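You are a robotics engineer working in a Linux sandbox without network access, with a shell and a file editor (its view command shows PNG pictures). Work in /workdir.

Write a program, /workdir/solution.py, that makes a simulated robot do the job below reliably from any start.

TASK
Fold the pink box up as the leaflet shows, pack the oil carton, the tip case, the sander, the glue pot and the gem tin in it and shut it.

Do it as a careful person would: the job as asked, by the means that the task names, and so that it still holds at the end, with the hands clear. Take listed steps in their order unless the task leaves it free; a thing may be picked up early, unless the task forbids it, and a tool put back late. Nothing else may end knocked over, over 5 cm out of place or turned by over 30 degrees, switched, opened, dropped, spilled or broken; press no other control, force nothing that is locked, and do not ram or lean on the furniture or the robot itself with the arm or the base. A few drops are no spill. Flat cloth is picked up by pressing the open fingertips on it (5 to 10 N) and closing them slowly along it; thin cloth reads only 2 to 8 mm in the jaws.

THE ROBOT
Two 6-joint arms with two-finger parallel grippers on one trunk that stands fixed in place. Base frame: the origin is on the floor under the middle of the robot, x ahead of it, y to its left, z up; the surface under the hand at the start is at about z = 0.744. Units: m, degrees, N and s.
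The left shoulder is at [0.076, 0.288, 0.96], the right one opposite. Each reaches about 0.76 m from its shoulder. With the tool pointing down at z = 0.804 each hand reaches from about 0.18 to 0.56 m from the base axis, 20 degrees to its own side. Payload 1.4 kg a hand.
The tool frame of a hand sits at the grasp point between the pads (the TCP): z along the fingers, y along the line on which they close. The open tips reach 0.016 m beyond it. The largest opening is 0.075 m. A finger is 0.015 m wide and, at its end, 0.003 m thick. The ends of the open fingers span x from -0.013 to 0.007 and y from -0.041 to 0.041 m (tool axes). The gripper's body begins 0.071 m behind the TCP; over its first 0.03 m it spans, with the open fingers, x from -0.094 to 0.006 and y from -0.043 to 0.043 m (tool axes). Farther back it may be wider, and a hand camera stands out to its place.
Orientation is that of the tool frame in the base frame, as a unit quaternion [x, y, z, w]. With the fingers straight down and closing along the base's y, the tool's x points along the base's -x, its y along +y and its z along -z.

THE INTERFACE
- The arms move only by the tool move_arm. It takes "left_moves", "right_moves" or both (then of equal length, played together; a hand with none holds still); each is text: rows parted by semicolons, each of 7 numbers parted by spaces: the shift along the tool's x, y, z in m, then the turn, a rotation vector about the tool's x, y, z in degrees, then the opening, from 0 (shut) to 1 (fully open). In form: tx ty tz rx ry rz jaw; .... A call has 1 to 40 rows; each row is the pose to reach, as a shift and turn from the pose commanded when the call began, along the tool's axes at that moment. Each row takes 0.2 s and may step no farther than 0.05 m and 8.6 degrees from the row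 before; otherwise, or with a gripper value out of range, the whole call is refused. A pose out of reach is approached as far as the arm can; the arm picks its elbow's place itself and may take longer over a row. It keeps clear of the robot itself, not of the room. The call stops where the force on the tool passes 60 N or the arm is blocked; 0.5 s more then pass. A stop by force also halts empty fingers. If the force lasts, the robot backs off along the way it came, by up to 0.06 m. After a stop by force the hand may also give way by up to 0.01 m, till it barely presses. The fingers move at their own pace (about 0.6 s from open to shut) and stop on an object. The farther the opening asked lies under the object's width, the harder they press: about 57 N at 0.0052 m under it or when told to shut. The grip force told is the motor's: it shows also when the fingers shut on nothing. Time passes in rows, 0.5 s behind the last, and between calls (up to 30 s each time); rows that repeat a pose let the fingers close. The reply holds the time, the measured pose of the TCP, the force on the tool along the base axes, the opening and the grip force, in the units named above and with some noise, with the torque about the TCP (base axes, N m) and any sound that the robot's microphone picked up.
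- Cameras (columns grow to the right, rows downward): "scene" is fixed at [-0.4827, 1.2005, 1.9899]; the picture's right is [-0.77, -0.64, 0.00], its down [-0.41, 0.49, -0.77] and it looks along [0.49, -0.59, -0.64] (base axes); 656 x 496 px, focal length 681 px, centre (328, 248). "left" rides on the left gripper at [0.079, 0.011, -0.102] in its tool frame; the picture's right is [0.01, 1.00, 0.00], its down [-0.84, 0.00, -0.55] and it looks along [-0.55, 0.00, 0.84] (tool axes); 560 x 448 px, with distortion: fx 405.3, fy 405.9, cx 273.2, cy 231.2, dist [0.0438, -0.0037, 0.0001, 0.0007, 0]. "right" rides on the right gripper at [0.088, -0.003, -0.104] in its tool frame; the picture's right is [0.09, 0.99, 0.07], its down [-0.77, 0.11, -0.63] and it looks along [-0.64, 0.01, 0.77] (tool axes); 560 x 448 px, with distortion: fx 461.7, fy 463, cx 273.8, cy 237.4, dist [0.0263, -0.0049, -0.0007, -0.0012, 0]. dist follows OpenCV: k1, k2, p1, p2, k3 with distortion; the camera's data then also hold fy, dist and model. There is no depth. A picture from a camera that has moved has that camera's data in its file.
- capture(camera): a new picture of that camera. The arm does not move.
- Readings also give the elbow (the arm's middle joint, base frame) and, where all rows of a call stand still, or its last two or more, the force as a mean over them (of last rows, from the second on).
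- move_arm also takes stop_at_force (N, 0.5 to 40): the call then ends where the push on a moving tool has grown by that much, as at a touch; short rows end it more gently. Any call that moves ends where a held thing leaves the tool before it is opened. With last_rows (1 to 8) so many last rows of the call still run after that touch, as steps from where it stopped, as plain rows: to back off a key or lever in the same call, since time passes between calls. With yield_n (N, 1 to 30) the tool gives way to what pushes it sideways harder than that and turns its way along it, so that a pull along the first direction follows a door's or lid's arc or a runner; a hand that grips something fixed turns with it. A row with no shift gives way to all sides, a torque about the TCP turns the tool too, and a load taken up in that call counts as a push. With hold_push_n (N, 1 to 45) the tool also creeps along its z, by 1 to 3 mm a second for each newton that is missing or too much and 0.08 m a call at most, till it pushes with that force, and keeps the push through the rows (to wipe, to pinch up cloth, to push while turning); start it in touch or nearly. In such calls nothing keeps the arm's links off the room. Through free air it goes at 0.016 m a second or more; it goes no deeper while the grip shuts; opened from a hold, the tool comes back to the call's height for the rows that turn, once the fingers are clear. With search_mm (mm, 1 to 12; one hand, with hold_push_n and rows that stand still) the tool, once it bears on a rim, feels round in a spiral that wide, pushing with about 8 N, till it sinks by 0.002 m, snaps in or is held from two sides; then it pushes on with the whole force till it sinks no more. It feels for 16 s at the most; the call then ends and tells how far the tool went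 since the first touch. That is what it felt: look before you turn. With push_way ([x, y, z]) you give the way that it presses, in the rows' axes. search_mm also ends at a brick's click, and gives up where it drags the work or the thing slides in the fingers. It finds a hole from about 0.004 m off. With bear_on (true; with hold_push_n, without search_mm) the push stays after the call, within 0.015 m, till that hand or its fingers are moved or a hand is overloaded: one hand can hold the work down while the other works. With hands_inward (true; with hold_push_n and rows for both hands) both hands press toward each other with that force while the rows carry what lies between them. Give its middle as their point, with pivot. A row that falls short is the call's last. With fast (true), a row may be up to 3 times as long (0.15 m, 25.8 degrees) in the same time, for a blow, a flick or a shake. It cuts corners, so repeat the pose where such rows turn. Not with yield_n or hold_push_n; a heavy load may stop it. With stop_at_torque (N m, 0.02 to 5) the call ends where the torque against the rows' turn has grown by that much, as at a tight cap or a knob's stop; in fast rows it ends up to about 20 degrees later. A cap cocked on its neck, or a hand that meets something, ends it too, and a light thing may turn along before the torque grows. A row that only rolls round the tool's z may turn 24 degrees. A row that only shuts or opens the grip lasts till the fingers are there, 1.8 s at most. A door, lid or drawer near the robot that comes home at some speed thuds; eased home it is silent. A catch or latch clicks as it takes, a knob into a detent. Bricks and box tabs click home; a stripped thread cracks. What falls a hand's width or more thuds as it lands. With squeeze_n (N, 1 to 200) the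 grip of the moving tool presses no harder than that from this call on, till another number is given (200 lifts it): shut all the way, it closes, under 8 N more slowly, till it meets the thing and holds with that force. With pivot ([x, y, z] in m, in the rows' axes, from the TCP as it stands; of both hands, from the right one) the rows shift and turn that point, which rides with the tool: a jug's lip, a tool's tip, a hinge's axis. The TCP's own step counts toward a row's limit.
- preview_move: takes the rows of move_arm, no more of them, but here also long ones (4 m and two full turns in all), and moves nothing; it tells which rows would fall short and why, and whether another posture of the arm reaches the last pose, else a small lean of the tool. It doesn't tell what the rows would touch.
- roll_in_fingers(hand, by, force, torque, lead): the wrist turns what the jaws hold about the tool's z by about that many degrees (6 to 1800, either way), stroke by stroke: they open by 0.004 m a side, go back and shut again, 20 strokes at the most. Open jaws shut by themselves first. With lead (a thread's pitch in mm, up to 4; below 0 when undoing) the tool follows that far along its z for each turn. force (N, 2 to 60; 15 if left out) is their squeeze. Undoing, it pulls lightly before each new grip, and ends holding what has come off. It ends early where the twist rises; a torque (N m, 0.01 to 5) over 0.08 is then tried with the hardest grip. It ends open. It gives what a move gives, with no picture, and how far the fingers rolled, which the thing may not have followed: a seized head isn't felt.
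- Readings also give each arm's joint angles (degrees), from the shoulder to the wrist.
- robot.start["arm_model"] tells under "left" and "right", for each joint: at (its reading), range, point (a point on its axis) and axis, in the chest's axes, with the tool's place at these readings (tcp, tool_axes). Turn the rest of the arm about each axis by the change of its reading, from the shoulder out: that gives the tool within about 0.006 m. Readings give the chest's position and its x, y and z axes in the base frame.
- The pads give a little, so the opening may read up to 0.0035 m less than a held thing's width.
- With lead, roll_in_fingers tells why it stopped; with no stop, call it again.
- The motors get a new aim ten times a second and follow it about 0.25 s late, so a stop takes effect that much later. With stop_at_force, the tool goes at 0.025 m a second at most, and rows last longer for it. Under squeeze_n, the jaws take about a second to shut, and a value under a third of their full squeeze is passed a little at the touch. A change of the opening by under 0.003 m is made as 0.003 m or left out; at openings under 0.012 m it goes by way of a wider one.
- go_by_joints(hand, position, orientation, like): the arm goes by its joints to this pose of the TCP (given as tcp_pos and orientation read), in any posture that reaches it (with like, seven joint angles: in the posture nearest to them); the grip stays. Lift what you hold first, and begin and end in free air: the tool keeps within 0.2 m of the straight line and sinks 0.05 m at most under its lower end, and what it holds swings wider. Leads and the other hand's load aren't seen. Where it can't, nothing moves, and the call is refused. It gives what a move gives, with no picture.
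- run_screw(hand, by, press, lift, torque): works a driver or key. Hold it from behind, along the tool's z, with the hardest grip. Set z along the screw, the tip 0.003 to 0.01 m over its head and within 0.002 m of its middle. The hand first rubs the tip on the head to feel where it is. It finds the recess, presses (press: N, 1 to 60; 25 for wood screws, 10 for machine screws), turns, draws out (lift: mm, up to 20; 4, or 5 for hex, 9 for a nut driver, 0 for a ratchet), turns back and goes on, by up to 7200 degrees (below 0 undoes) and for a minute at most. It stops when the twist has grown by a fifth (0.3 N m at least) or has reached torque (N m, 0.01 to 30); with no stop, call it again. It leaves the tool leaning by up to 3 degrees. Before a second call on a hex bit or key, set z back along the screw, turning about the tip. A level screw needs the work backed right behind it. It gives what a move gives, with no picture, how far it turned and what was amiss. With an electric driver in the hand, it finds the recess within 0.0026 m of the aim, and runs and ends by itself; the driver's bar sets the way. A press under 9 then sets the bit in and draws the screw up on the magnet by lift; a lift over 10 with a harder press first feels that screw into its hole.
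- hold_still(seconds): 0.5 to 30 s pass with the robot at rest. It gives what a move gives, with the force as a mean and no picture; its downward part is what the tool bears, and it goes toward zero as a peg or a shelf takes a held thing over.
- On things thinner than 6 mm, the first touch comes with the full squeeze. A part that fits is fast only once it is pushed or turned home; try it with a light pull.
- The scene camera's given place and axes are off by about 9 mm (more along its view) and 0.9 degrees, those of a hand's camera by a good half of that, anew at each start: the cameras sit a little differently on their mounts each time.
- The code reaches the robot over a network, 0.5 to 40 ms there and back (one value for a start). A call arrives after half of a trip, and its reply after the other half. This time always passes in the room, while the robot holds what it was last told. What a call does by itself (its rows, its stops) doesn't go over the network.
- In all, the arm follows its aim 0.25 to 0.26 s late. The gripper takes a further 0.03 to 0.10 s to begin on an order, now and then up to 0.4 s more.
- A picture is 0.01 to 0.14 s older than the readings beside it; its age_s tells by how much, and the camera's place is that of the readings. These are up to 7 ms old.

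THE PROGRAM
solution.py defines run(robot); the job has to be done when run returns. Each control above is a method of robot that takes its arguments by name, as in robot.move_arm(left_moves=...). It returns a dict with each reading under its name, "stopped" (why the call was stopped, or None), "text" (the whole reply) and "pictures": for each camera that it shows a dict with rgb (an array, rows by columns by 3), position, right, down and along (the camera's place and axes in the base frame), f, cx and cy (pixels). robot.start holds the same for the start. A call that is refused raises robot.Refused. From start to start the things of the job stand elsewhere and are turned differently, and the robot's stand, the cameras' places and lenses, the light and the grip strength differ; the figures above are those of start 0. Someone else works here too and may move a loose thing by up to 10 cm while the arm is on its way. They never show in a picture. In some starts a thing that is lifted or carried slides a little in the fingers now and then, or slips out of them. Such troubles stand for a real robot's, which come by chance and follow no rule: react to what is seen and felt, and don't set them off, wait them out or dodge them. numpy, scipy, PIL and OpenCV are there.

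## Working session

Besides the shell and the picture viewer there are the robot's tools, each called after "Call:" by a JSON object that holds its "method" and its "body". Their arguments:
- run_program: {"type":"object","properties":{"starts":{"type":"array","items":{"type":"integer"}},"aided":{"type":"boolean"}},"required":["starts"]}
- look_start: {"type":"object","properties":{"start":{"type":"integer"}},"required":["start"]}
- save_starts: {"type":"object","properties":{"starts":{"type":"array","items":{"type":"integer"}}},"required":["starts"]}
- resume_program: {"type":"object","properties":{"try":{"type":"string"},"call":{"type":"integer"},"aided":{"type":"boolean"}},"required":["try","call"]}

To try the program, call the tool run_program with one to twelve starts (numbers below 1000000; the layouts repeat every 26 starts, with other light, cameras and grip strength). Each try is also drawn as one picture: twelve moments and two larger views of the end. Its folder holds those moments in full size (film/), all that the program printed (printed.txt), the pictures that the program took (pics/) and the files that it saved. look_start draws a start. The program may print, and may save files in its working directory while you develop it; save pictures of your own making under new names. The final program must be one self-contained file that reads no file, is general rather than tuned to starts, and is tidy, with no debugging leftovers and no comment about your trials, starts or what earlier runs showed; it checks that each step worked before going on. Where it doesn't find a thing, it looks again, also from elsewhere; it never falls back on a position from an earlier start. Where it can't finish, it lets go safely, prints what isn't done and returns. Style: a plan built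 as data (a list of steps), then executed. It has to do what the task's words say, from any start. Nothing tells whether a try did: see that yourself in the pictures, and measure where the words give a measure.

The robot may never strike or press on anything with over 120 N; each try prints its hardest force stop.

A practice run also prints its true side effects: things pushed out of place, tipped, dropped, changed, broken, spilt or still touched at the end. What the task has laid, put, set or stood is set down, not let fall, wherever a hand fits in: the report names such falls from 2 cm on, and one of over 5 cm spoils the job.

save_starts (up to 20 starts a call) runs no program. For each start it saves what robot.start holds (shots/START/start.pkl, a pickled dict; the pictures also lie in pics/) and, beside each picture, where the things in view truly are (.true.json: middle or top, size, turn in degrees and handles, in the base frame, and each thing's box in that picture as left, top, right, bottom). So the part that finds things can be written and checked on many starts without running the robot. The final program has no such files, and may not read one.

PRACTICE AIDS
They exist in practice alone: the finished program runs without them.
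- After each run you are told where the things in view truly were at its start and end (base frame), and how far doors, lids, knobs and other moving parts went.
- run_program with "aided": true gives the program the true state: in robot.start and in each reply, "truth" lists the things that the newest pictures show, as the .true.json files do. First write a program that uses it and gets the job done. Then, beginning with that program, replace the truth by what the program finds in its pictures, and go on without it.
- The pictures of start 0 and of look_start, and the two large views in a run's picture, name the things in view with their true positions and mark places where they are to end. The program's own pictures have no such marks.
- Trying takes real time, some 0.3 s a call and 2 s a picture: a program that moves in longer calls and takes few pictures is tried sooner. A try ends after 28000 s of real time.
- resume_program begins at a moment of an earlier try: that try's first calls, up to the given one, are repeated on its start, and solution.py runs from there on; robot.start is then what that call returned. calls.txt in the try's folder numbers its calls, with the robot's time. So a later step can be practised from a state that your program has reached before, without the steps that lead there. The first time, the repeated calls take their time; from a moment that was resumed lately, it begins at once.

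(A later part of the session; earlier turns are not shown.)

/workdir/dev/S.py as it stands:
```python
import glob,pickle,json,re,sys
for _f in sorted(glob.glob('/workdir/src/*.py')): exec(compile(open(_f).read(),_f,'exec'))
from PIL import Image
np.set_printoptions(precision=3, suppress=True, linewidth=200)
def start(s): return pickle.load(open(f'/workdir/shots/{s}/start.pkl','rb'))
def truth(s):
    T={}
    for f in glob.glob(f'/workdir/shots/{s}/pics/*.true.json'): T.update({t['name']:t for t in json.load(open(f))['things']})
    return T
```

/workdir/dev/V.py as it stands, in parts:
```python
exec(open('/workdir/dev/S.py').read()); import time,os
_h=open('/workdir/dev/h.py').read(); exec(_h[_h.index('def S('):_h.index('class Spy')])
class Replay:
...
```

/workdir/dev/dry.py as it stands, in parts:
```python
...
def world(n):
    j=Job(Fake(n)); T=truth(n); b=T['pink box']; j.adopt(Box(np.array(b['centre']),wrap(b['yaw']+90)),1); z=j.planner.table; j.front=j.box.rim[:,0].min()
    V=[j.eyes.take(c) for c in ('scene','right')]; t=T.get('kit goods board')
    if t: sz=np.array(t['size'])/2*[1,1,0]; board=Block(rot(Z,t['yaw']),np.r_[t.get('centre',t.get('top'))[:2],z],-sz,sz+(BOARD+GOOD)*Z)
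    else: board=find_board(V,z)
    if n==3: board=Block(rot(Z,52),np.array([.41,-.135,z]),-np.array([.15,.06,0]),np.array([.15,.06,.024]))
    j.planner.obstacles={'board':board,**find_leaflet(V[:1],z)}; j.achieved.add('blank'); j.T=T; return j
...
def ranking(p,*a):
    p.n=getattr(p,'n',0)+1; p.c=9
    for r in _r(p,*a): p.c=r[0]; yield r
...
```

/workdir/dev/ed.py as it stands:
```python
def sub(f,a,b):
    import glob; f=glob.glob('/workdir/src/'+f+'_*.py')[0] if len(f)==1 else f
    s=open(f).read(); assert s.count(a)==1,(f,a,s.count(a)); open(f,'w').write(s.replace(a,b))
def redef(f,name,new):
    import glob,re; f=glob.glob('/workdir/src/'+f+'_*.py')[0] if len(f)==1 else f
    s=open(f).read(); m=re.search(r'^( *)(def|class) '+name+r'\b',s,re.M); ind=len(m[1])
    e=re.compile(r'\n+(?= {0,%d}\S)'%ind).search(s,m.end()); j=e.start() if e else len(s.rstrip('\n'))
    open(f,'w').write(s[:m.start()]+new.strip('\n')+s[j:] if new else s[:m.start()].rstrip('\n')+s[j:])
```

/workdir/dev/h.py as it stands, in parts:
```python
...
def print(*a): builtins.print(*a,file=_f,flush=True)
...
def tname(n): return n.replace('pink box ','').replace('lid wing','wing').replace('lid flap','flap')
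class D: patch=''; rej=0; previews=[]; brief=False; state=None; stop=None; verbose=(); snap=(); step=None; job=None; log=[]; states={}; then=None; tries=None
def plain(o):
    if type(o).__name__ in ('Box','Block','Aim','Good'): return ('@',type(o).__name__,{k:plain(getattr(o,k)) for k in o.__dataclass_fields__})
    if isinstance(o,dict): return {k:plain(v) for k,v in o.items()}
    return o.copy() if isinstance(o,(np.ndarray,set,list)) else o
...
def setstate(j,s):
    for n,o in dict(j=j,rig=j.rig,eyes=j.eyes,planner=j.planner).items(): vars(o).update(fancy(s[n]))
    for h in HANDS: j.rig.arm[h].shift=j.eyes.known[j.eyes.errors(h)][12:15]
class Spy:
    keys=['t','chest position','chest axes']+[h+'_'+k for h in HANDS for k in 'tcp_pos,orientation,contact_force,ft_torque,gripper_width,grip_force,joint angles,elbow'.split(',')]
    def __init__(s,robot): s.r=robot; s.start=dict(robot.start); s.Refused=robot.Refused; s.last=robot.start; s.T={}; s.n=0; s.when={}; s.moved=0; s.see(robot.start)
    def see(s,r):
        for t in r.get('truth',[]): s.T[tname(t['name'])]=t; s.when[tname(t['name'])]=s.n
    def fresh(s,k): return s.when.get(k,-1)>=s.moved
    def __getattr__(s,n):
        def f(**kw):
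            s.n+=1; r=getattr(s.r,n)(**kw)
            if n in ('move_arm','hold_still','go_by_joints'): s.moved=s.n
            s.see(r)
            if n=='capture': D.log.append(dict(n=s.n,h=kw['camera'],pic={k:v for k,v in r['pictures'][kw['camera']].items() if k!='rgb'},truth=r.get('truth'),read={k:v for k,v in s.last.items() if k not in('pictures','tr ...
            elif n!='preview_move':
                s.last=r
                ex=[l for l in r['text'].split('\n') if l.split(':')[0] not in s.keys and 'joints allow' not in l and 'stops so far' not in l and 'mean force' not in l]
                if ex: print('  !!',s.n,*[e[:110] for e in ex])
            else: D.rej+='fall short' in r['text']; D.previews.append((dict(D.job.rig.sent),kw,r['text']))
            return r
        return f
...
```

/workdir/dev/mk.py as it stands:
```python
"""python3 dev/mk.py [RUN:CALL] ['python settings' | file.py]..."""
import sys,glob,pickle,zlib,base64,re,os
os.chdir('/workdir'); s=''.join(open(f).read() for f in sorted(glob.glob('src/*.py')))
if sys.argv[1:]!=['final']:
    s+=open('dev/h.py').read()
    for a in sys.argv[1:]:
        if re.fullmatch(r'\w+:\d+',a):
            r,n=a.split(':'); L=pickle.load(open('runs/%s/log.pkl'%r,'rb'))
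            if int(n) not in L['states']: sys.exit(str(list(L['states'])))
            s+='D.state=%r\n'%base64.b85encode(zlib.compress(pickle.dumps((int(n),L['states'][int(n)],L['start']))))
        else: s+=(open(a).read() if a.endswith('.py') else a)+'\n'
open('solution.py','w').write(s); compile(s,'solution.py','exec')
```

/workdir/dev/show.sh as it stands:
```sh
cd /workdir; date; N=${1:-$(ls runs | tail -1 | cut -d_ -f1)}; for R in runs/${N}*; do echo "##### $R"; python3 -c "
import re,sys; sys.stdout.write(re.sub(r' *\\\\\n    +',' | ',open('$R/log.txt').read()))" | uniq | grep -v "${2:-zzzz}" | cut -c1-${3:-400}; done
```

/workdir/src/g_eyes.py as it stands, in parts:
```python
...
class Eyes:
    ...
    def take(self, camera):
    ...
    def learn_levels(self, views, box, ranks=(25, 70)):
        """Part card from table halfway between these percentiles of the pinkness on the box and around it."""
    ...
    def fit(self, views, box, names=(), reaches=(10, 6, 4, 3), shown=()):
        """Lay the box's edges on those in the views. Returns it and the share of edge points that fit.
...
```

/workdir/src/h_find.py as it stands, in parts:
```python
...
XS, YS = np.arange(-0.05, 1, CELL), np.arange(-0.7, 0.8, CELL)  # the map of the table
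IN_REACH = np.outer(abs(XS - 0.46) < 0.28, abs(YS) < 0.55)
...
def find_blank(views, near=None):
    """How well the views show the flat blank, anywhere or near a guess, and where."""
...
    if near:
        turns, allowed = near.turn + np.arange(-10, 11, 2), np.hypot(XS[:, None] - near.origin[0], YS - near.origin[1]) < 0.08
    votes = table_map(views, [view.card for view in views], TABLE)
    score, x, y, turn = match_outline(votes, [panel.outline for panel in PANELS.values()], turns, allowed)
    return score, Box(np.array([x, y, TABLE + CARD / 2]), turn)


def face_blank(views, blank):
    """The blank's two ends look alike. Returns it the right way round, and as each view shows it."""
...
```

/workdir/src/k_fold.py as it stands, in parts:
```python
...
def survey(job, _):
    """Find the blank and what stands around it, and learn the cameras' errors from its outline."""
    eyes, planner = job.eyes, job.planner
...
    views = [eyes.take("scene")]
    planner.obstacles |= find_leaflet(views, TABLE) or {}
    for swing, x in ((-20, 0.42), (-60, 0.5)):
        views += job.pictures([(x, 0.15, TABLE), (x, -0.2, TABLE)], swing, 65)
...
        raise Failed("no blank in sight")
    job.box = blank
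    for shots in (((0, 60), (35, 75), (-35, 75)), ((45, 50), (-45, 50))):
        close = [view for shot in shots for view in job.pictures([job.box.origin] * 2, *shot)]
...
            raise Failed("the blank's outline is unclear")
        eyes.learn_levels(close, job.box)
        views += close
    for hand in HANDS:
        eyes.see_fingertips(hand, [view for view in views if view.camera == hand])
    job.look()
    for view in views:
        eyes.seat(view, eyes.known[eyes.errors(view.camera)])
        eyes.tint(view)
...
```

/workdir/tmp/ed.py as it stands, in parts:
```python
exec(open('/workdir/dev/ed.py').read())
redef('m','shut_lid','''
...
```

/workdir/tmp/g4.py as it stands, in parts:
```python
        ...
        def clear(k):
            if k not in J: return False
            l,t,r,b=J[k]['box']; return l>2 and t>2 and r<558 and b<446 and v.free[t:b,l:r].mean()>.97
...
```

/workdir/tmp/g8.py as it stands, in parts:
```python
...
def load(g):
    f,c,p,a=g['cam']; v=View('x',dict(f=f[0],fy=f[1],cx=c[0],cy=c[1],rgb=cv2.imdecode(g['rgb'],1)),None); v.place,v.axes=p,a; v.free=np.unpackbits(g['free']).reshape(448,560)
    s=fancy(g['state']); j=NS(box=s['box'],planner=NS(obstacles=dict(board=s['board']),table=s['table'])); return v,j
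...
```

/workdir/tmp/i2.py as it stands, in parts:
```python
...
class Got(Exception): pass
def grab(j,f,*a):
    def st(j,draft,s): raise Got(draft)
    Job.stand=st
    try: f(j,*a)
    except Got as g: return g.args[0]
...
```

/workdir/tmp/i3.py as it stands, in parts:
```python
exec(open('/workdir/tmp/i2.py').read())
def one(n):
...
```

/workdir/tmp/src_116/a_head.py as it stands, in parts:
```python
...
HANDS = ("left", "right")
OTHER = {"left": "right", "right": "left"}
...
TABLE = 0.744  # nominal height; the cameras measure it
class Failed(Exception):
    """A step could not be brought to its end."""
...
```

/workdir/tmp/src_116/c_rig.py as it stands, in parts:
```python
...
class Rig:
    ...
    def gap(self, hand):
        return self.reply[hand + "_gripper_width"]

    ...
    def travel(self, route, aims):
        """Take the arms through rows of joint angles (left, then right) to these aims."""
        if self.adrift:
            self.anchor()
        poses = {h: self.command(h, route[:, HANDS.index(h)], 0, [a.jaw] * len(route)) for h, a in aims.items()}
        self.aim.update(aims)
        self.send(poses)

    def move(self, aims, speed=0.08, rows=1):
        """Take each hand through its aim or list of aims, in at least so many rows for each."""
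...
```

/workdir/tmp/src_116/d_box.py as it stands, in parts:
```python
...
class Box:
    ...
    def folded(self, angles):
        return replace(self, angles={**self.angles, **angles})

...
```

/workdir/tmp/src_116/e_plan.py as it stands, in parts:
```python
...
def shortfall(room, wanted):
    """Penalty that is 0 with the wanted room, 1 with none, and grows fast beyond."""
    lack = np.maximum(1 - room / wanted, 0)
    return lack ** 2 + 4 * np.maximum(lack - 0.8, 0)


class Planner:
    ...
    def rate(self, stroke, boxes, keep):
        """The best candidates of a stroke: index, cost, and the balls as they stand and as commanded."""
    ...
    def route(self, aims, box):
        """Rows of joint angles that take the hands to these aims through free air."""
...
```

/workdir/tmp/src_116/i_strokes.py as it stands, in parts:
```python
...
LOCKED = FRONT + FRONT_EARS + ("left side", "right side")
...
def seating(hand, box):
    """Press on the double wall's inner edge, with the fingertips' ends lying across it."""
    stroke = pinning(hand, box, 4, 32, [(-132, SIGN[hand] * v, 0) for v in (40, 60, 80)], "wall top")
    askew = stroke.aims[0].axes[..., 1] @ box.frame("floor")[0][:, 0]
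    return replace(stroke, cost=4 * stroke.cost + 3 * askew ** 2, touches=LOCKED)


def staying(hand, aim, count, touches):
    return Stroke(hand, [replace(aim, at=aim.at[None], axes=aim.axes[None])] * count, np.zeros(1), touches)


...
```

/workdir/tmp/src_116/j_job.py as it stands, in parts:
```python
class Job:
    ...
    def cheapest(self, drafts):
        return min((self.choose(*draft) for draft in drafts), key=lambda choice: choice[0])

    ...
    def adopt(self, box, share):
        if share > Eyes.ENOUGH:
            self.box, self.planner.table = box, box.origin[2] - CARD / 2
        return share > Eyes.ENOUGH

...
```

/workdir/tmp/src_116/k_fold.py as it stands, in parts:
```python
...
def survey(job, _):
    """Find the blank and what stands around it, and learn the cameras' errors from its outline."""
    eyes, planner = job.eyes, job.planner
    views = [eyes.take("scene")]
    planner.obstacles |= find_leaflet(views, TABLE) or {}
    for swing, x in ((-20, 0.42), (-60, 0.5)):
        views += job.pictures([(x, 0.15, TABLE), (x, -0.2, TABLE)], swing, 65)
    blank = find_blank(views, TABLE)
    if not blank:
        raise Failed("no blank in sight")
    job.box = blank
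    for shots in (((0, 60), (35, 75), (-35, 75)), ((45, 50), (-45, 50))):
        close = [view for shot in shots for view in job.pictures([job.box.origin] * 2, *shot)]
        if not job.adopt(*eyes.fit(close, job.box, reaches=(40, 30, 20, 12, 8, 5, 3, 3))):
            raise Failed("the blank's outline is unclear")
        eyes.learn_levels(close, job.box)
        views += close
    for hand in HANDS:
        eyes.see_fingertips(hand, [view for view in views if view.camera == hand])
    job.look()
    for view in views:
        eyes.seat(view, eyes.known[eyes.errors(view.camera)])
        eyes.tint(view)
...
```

```bash
cd /workdir && python3 - <<'E'
exec(open('dev/ed.py').read())
sub('h','turns, allowed = range(-180, 180, 4), IN_REACH','turns, allowed = range(-180, 180, 4), IN_REACH & (np.hypot(XS[:, None], YS) < 0.65)')
sub('k','''    blank = find_blank(views, TABLE)
    if not blank:
        raise Failed("no blank in sight")
''','''    score, blank = find_blank(views)
    if score < 0.5:
        raise Failed("no blank in sight")
''')
sub('k','''        if not job.adopt(*eyes.fit(close, job.box, reaches=(40, 30, 20, 12, 8, 5, 3, 3))):
''','''        eyes.learn_levels(close, job.box, (50, 25))
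        blank, shown = face_blank(close, job.box)
        if not job.adopt(*eyes.fit(close, blank, (), (30, 30, 20, 12, 8, 5, 3, 3), shown)):
''')
sub('k','''    views = [eyes.take("scene")]
''','''    eyes.level.clear()
    views = [eyes.take("scene")]
''')
E
sed -n '/== left side/,/GAVE/p' runs/116_start42/log.txt | head -40; for s in 40 51; do sed -n '/== front wall/,$p' runs/116_start$s/log.txt | head -24; done; cat tmp/i2.py; sed -n 1,40p dev/dry.py
```

```text
== left side #81 t91 cpu16
 > catch_side #81
  .stand left 0.1,- rej0 1s
  glance v46 0.86 (433,253,-9) d -4,7,0,0.5 
  glance v49 0.79 (432,252,-9) d -5,6,1,0.6 LS=24/25
  look v52 0.81 (433,252,-10) d -4,6,1,0.3 RS=31/33
 > sweep_side #98
  .stand left 0.1,- rej0 0s
  glance v55 0.85 (431,250,-9) d -6,4,1,0.7 
  look v58 0.88 (433,252,-10) d -4,6,1,0.3 LS=86/85 LFE=-10/-10 LBE=-10/-10
== right side #113 t141 cpu20
 > sweep_side #113
  .stand right -,0.0 rej0 1s
  glance v61 0.90 (433,251,-10) d -4,5,2,0.4 
  look v64 0.90 (433,251,-10) d -4,5,1,0.4 RS=33/42 RFE=3/0 RBE=6/0
 > sweep_side #128
  .stand right -,0.0 rej0 1s
  glance v67 0.86 (432,250,-9) d -5,4,1,0.5 RS=29/42
  look v70 0.88 (433,251,-10) d -4,4,1,0.3 RS=33/42 RBE=10/0
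 > sweep_side #143
  .stand right -,0.0 rej0 1s
  glance v73 0.85 (432,251,-10) d -5,4,2,0.5 RS=28/42
  look v76 0.88 (433,251,-10) d -4,4,1,0.4 RS=33/42 RBE=7/0
 > sweep_side #158
  .stand right -,0.0 rej0 1s
  glance v79 0.83 (432,252,-10) d -5,5,2,0.5 RS=28/42
  look v82 0.88 (433,251,-10) d -4,4,1,0.4 RS=34/42
 > sweep_side #173
  .stand right -,0.0 rej0 1s
  glance v85 0.86 (433,251,-10) d -4,4,2,0.5 RS=29/42
  look v88 0.88 (433,251,-10) d -4,4,1,0.3 RS=33/42
 > sweep_side #188
  .stand right -,0.0 rej0 1s
  glance v91 0.85 (432,251,-9) d -5,4,2,0.6 RS=29/42
  look v94 0.87 (433,251,-10) d -4,4,1,0.4 RS=34/43
 > sweep_side #203
  .stand right -,0.0 rej0 1s
  glance v97 0.89 (432,252,-10) d -5,5,2,0.5 RS=29/43
  look v100 0.88 (433,251,-10) d -4,4,1,0.4 RS=34/43
GAVE UP right side
== front wall #263 t386 cpu31
 > front #263
  .stand right 0.2,0.2 rej0 1s
  glance v115 0.80 (419,64,10) d -8,-1,2,-0.0 LS=87/90 RS=82/83
  look v118 0.79 (420,71,10) d -9,-2,2,0.1 LS=85/85 FW=37/37 WT=-13/1 IW=17/1
 > front #280
  .stand right 0.6,0.2 rej1 1s
  glance v121 0.79 (421,74,10) d -8,-0,2,0.0 LS=87/90
front wall: the hands find no room
  look v124 0.82 (415,58,13) d -9,-2,2,-0.3 LS=87/87 RS=86/87 LFE=90/88 RFE=95/88 FW=51/53 WT=52/51 IW=64/66
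 > front #314
  .stand right 0.3,0.2 rej0 1s
  glance v127 0.75 (415,59,13) d -9,-2,2,-0.4 LS=90/89 IW=67/66
front wall: the hands find no room
  look v130 0.81 (402,44,14) d -8,-1,2,-0.3 WT=84/49 IW=30/68
 > front #342
  .stand right 0.3,0.2 rej0 1s
  glance v133 0.71 (401,46,13) d -9,-2,2,0.3 
front wall: the hands find no room
  look v136 0.81 (388,29,15) d -9,-1,2,-0.1 LS=88/87 WT=90/49 IW=22/68
 > front #371
  .stand right 0.3,0.2 rej0 1s
  glance v139 0.71 (387,30,15) d -9,-2,2,-0.2 LS=90/90 WT=87/49
front wall: the hands find no room
== front wall #234 t366 cpu30
 > front #234
  .stand left 0.3,- rej0 0s
  glance v106 0.91 (376,104,-20) d -7,-1,1,0.2 RS=86/90 RFE=90/92
  look v109 0.83 (380,94,-20) d -8,-1,1,-0.5 RS=85/85 FW=30/35 WT=7/1 IW=8/1
 > front #250
  shift to 460,60 -10
  look v112 0.80 (456,60,-10) d -8,-1,1,-0.8 RFE=94/92 WT=4/1 IW=5/1
  .stand right 4.5,-,0.3,0.3,0.0,-,-,0.0,0.0,0.3,0.3 rej2 4s
  glance v115 0.72 (455,60,-10) d -9,-2,1,-0.2 LS=88/89 FW=34/35
front wall: the hands find no room
  look v118 0.80 (434,40,-6) d -8,-1,1,-0.5 LFE=91/87 RFE=94/87 FW=53/53 WT=46/49 IW=68/68
 > front #317
  .stand left 0.3,0.3 rej0 1s
  glance v121 0.76 (433,39,-6) d -8,-0,2,-0.2 LS=86/86 RS=91/90 WT=43/49 IW=73/67
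front wall: the hands find no room
  look v124 0.80 (446,35,-6) d -10,-2,2,-0.5 RS=84/85 WT=73/19 IW=17/77
 > front #352
  .stand left 0.3,0.3 rej0 1s
  glance v127 0.71 (447,34,-7) d -8,-1,2,-0.5 RS=87/90 FW=47/52
front wall: the hands find no room
  look v130 0.79 (453,32,-7) d -10,-1,2,0.0 RS=84/85 RFE=94/90 FW=51/52 WT=25/23 IW=77/77
 > front #397
  .stand left 0.3,0.3 rej0 1s
exec(open('/workdir/dev/dry.py').read())
class Got(Exception): pass
def grab(j,f,*a):
    def st(j,draft,s): raise Got(draft)
    Job.stand=st
    try: f(j,*a)
    except Got as g: return g.args[0]
def cost(j,d,box): return j.cheapest(d(box,h) for h in HANDS)[0]
def one(n):
    j=world(n); b=j.box; o=[]
    for side in HANDS:
        d=grab(j,catch_side,side); o.append(cost(j,d,b)); o.append(cost(j,d,b.folded({OTHER[side]+' side':40}))); o.append(cost(j,d,b.folded({OTHER[side]+' side':85})))
        o.append(cost(j,grab(j,sweep_side,side+' side'),b.folded({side+' side':40})))
    return '%d (%s,%.0f) L %s R %s'%(n,S(b.origin[:2],100),b.turn,S(o[:4],1,1),S(o[4:],1,1))
if 'i2' in sys.argv[0]:
    import multiprocessing as mp; print('\n'.join(mp.Pool(2).map(one,range(26),1)).replace('inf','-'))
"""kinematic dry run: python3 dev/dry.py START.. ; perfect robot and eyes"""
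import os,sys; os.environ['OMP_NUM_THREADS']=os.environ['OPENBLAS_NUM_THREADS']='1'
exec(open('/workdir/dev/S.py').read()); import time
class Fake:
    class Refused(Exception): pass
    def __init__(s,n): s.start=start(n); s.r={k:v for k,v in s.start.items()}; s.r.update(stopped=None,text='click')
    def move_arm(s,**kw):
        s.r=dict(s.r)
        for h in HANDS:
            rows=kw[h+'_moves'].split(';'); v=np.array(rows[-1].split(),float); R=Rotation.from_quat(s.r[h+'_orientation'])
            s.r[h+'_tcp_pos']=s.r[h+'_tcp_pos']+R.apply(v[:3]); s.r[h+'_orientation']=(R*Rotation.from_rotvec(np.radians(v[3:6]))).as_quat(); s.r[h+'_gripper_width']=max(v[6]*.075,.0034)
        s.r['t']+=.2*len(rows)+.5; return s.r
    def hold_still(s,seconds): s.r['t']+=seconds; return s.r
    def preview_move(s,**kw): return {'text':''}
    def capture(s,camera): return s.start
def S(a,k=1,d=0): return ','.join(('%.'+str(d)+'f')%(x*k) for x in np.ravel(a))
def world(n):
    j=Job(Fake(n)); T=truth(n); b=T['pink box']; j.adopt(Box(np.array(b['centre']),wrap(b['yaw']+90)),1); z=j.planner.table; j.front=j.box.rim[:,0].min()
    V=[j.eyes.take(c) for c in ('scene','right')]; t=T.get('kit goods board')
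    if t: sz=np.array(t['size'])/2*[1,1,0]; board=Block(rot(Z,t['yaw']),np.r_[t.get('centre',t.get('top'))[:2],z],-sz,sz+(BOARD+GOOD)*Z)
    else: board=find_board(V,z)
    if n==3: board=Block(rot(Z,52),np.array([.41,-.135,z]),-np.array([.15,.06,0]),np.array([.15,.06,.024]))
    j.planner.obstacles={'board':board,**find_leaflet(V[:1],z)}; j.achieved.add('blank'); j.T=T; return j
def look(j,*names):
    for k in names:
        if k.endswith('side') and j.box.angles[k]<20: j.box=j.box.folded({k:40})
Job.look=look; Job.glance=look
OUT=[]; _e=Job.engage; _s=Job.shift; _r=Planner.ranking; _st=Job.stand
def ranking(p,*a):
    p.n=getattr(p,'n',0)+1; p.c=9
    for r in _r(p,*a): p.c=r[0]; yield r
def engage(j,c): OUT.append('%s%.1f'%(list(c[2] or '-')[0][0],c[0])); return _e(j,c)
def shift(j,g): OUT.append('[%s,%.0f'%(S(g.origin[:2],100),g.turn)); _s(j,g); OUT[-1]+=']'
Planner.ranking,Job.engage,Job.shift=ranking,engage,shift
def why(j,boxes,strokes):
    c,ways=next(j.planner.ranking(boxes,strokes)); B={}; P=j.planner; print('cost %.2f'%c)
    for s in strokes:
        h=s.hand; arm=j.rig.arm[h]; out=[]; B[h]=[]
        for a,box in zip(ways[h],boxes):
            q,room=arm.inverse(*a.pose); bl=arm.balls(q,a.jaw); B[h].append(bl); cl=P.clearance(bl,box,s.touches); J=np.minimum(q-arm.limits[:,0],arm.limits[:,1]-q)
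```

```bash
cd /workdir && sed -n 40,70p dev/dry.py && cat > tmp/j3.py <<'E'
exec(open('/workdir/tmp/i2.py').read())
_h=open('/workdir/dev/h.py').read(); exec(_h[_h.index('def plain('):_h.index('class Spy')])
for r,n,k in (('116_start40',40,120),('116_start51',51,114)):
    P=pickle.load(open('/workdir/runs/%s/log.pkl'%r,'rb'))
    print([t[:230] for _,_,t in P['previews'] if 'fall short' in t][-4:])
    j=world(n%26); setstate(j,P['log'][k]['state']); j.rig.reply=j.rig.robot.r={**P['log'][k]['read'],'text':'','stopped':None}
    d=grab(j,lock_front); c,route,ways=j.cheapest(d(j.box,h) for h in HANDS); hand=list(ways)[0]; other=OTHER[hand]; way=ways[hand]
    j.rig.travel(route,{h:w[0] for h,w in ways.items()}); j.rig.move({hand:way[:-2]})
    box=j.box.folded(dict.fromkeys(LOCKED,90)); st=[seating(other,box),staying(hand,way[-3],4,LOCKED)]
    print(hand,c,j.planner.rate(st[0],[box]*4,12)[1],j.planner.rate(st[1],[box]*4,12)[1])
    for s in (st,st[::-1]): print([('%.1f'%c,'%.1f'%j.planner.route({h:w[0] for h,w in W.items()},box)[1]) for c,W in islice(j.planner.ranking([box]*4,s),7)])
    i,c,B=j.planner.rate(st[0],[box]*4,800); b=j.planner.rate(st[1],[box]*4,1)[2]; g=j.planner.gap(b[0],B).min(1)-[0,.012]; t=c+shortfall(g,np.array([.035,.018])).max(-1); print(np.argsort(t)[:8],np.sort(t)[:8])
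E
python3 tmp/j3.py
```

```text
            q,room=arm.inverse(*a.pose); bl=arm.balls(q,a.jaw); B[h].append(bl); cl=P.clearance(bl,box,s.touches); J=np.minimum(q-arm.limits[:,0],arm.limits[:,1]-q)
            out.append((room,J.argmin()+1 if abs(J.min()-room)<1e-6 else 0,cl.min()*1000,cl.argmin(),1000*min((k.distance(bl)-Arm.RADII).min() for k in P.BODY)))
        o=np.array(out); i,k,m=o[:,0].argmin(),o[:,2].argmin(),o[:,4].argmin()
        print('   ',h,'z',S(ways[h][1].axes[:,2],1,1),'x',S(ways[h][1].axes[:,0],1,1),'room %.0f J%d @%d'%(o[i,0],o[i,1],i),'clear %.0f ball%d @%d'%(o[k,2],o[k,3],k),'body %.0f @%d'%(o[m,4],m))
    if len(B)>1: g=P.gap(*map(np.array,B.values())); print('    gap %.0f @%d'%(g.min()*1000,g.argmin()))
    return ways
def dry(n):
    j=world(n); t=time.time(); OUT.clear()
    for step in [s for s in PLAN[1:] if s.subject not in GOODS]:
        OUT.append('|'+''.join(w[0] for w in step.subject.upper().split()))
        try: step.attempt(j,step.subject)
        except Failed as e: OUT.append('FAIL'); j.box=j.box.folded({'back wall':49,'lid':44} if step.subject=='back wall' else dict.fromkeys(FRONT if step.subject=='front wall' else [step.subject],88))
        j.achieved.add(step.subject)
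    print(n,*OUT,'n%d cpu%.0f t%.0f'%(j.planner.n,time.time()-t,j.rig.reply['t']),flush=True)
if __name__=='__main__' and sys.argv[0].endswith('dry.py'):
    import multiprocessing as mp; mp.Pool(2).map(dry,list(map(int,sys.argv[1:])),1)
["left hand would fall short: row 16 (row 16: the arm would meet the robot's body; short by 0.036 m and 0.0 degrees; another posture of the arm reaches the last pose)", 'left hand would fall short: row 12, 13, 14, 15 (row 12: the arm would meet the other arm; short by 0.008 m and 2.0 degrees; another posture of the arm reaches the last pose)', 'left hand would fall short: row 28 (row 28: the arm would meet the other arm; short by 0.019 m and 0.0 degrees; no clear posture reaches the last pose from here; it does with the tool turned by [-3.0, 14.0, -5.0] degrees about the', 'left hand would fall short: row 28 (row 28: the arm would meet the other arm; short by 0.02 m and 0.0 degrees; no clear posture reaches the last pose from here; it does with the tool turned by [-4.0, 14.0, -5.0] degrees about the ']
right 0.15666759836426267 [0.099 0.1   0.101 0.101 0.102 0.102 0.105 0.106 0.106 0.108 0.108 0.108] [0.]
[]
[('0.2', '0.0')]
[51 54 63 39 69 75 87 86] [0.223 0.228 0.244 0.287 0.298 0.309 0.368 0.379]
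['left hand would fall short: row 11, 13, 14, 15 (row 11: the arm would meet the other arm; short by 0.018 m and 2.0 degrees; no clear posture reaches the last pose from here; it does with the tool turned by [-13.0, 6.0, -4.0] degre', "left hand would fall short: row 16 (row 16: the arm would meet the robot's body; short by 0.046 m and 0.0 degrees; another posture of the arm reaches the last pose)", "right hand would fall short: row 13, 14, 15, 16, 17 (row 13: the arm would meet the robot's body; short by 0.005 m and 4.0 degrees; another posture of the arm reaches the last pose)"]
right 0.21368000961328337 [0.094 0.094 0.094 0.095 0.095 0.097 0.102 0.102 0.103 0.103 0.103 0.105] [0.]
[]
[('0.2', '0.0')]
[47 36 51 54 57 65 75 77] [0.19  0.201 0.224 0.229 0.233 0.274 0.289 0.294]
```

```bash
cd /workdir && python3 dev/mk.py 116_start42:113 'D.verbose=("sweep_side",); D.snap=("scene",); D.tries=1; D.stop="right front ear"'
```

```text
(no output)
```

Call:
{"method": "resume_program", "body": {"try": "116_start42", "call": 113, "aided": true}}

```text
start 42: the program ran to its end; ended at 184 s after 59 calls; force stops 0; side effects: none; picture: runs/117_start42/film.png
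truly, at the start (base frame, m): pink box middle [0.443, 0.248, 0.735], turned -100.0 degrees; oil carton middle [0.475, 0.006, 0.753], turned 3.0 degrees; pink box inside top [0.445, 0.248, 0.737], turned -100.0 degrees; tip case middle [0.451, -0.056, 0.75], turned 158.0 degrees; sander middle [0.409, -0.113, 0.752], turned -175.0 degrees; glue pot middle [0.366, -0.218, 0.751], turned -100.0 degrees; gem tin middle [0.434, -0.16, 0.752], turned 41.0 degrees; pink box right front ear middle [0.321, 0.147, 0.735], turned to -0.0 degrees (shut 90.0, open 0.0); pink box right side middle [0.422, 0.129, 0.735], turned to 0.0 degrees (shut 90.0, open 0.0); pink box front wall middle [0.344, 0.266, 0.735], turned to -0.0 degrees (shut 90.0, open 0.0); pink box wall top middle [0.317, 0.27, 0.735], turned to -0.0 degrees (shut 90.0, open 0.0); pink box inner wall middle [0.29, 0.275, 0.735], turned to -0.0 degrees (shut 90.0, open 0.0); pink box right back ear middle [0.521, 0.112, 0.735], turned to 0.0 degrees (shut 90.0, open 0.0); pink box back wall middle [0.542, 0.231, 0.735], turned to -0.0 degrees (shut 90.0, open 0.0); pink box left front ear middle [0.363, 0.384, 0.735], turned to -0.0 degrees (shut 90.0, open 0.0); pink box left side middle [0.464, 0.367, 0.735], turned to 0.0 degrees (shut 90.0, open 0.0)
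truly, at the end (base frame, m): pink box middle [0.437, 0.247, 0.735], turned -100.0 degrees; oil carton middle [0.475, 0.006, 0.753], turned 3.0 degrees; pink box inside top [0.439, 0.246, 0.737], turned -100.0 degrees; tip case middle [0.451, -0.056, 0.75], turned 158.0 degrees; sander middle [0.409, -0.113, 0.752], turned -175.0 degrees; glue pot middle [0.366, -0.218, 0.751], turned -100.0 degrees; gem tin middle [0.434, -0.16, 0.752], turned 41.0 degrees; pink box right side middle [0.417, 0.134, 0.752], turned to 42.2 degrees (shut 90.0, open 0.0); pink box right front ear middle [0.316, 0.152, 0.751], turned to 0.0 degrees (shut 90.0, open 0.0); pink box front wall middle [0.338, 0.264, 0.735], turned to 0.0 degrees (shut 90.0, open 0.0); pink box wall top middle [0.311, 0.269, 0.735], turned to -0.0 degrees (shut 90.0, open 0.0); pink box inner wall middle [0.284, 0.273, 0.735], turned to -0.0 degrees (shut 90.0, open 0.0); pink box right back ear middle [0.516, 0.117, 0.751], turned to 0.0 degrees (shut 90.0, open 0.0); pink box left front ear middle [0.355, 0.366, 0.759], turned to -9.7 degrees (shut 90.0, open 0.0); kit goods board middle [0.435, -0.109, 0.738], turned -17.0 degrees; pink box left side middle [0.454, 0.343, 0.759], turned to 85.3 degrees (shut 90.0, open 0.0)
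truly, parts that move: pink box right front ear turns from 90 (shut) to 0 (open) degrees: -0 at the start, -0 to -0 on the way, 0 at the end; pink box right side turns from 90 (shut) to 0 (open) degrees: 0 at the start, 0 to 69.8 on the way, 42.2 at the end; pink box front wall turns from 90 (shut) to 0 (open) degrees: -0 at the start, -0 to -0 on the way, 0 at the end; pink box wall top turns from 90 (shut) to 0 (open) degrees: -0 at the start, -0 to -0 on the way, -0 at the end; pink box inner wall turns from 90 (shut) to 0 (open) degrees: -0 at the start, -0 to -0 on the way, -0 at the end; pink box right back ear turns from 90 (shut) to 0 (open) degrees: 0 at the start, 0 to 0 on the way, 0 at the end; pink box back wall turns from 90 (shut) to 0 (open) degrees: -0 at the start, -0 to -0 on the way, 0 at the end; pink box left front ear turns from 90 (shut) to 0 (open) degrees: -0 at the start, -24.3 to -0 on the way, -9.7 at the end
```

```bash
cd /workdir && bash dev/show.sh
```

```text
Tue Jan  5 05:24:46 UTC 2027
##### runs/117_start42
== right side #113 t141 cpu1
 > sweep_side #113
  .stand right -,0.0 rej0 1s
    117 l 0,50,13 e-1,0,-1 g0.0 LS=85 RS=33 LFE=-10 LBE=-10
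    119 l 0,50,1 e-4,-1,1 g0.0 
    121 l 0,50,1 e-5,1,-2 g0.0 
  glance v6 0.88 (433,253,-10) d -4,7,1,0.5 LS=85/85 RS=33/33 LFE=-10/-10 LBE=-10/-10
    126 r -0,-162,60 e-2,-2,-3 g0.0 
    128 r -0,-158,6 e-1,-1,-0 g0.0 
    130 r -0,-133,6 e1,-1,-1 g0.0 
    132 r 0,-125,23 e2,16,14 g0.0 RS=70
    134 r -0,-113,33 e5,22,22 g0.0 RS=43
    136 r -0,-101,36 e1,27,20 g0.0 
    138 r -0,-88,36 e-2,19,7 g0.0 
    140 r 0,-76,31 e-4,8,-5 g0.0 
    142 r 0,-68,23 e-10,0,-21 g0.0 
    145 r -0,-72,30 e-2,-0,-7 g0.0 
    147 r -0,-87,38 e-1,1,1 g0.0 
    149 r -0,-101,38 e-2,1,0 g0.0 
    151 r -0,-113,35 e-0,0,0 g0.0 
    153 r 0,-122,90 e0,1,1 g0.0 
    155 l 0,50,1 e-4,1,1 g0.0 
    157 l 0,50,13 e1,2,1 g0.0 
    159 l 0,50,72 e-0,2,-0 g0.0 
  look v26 0.90 (433,251,-10) d -4,4,1,0.5 RS=33/42 RFE=3/0 RBE=8/0
GAVE UP right side
    168 l -81,-60,213 e-1,-0,1 g75.0 r -18,-198,198 e-0,-0,-0 g75.0 
    170 l -81,-60,213 e-1,-0,1 g75.0 r -18,-198,198 e-0,-0,-0 g75.0 
== end #172 t184 cpu4
```

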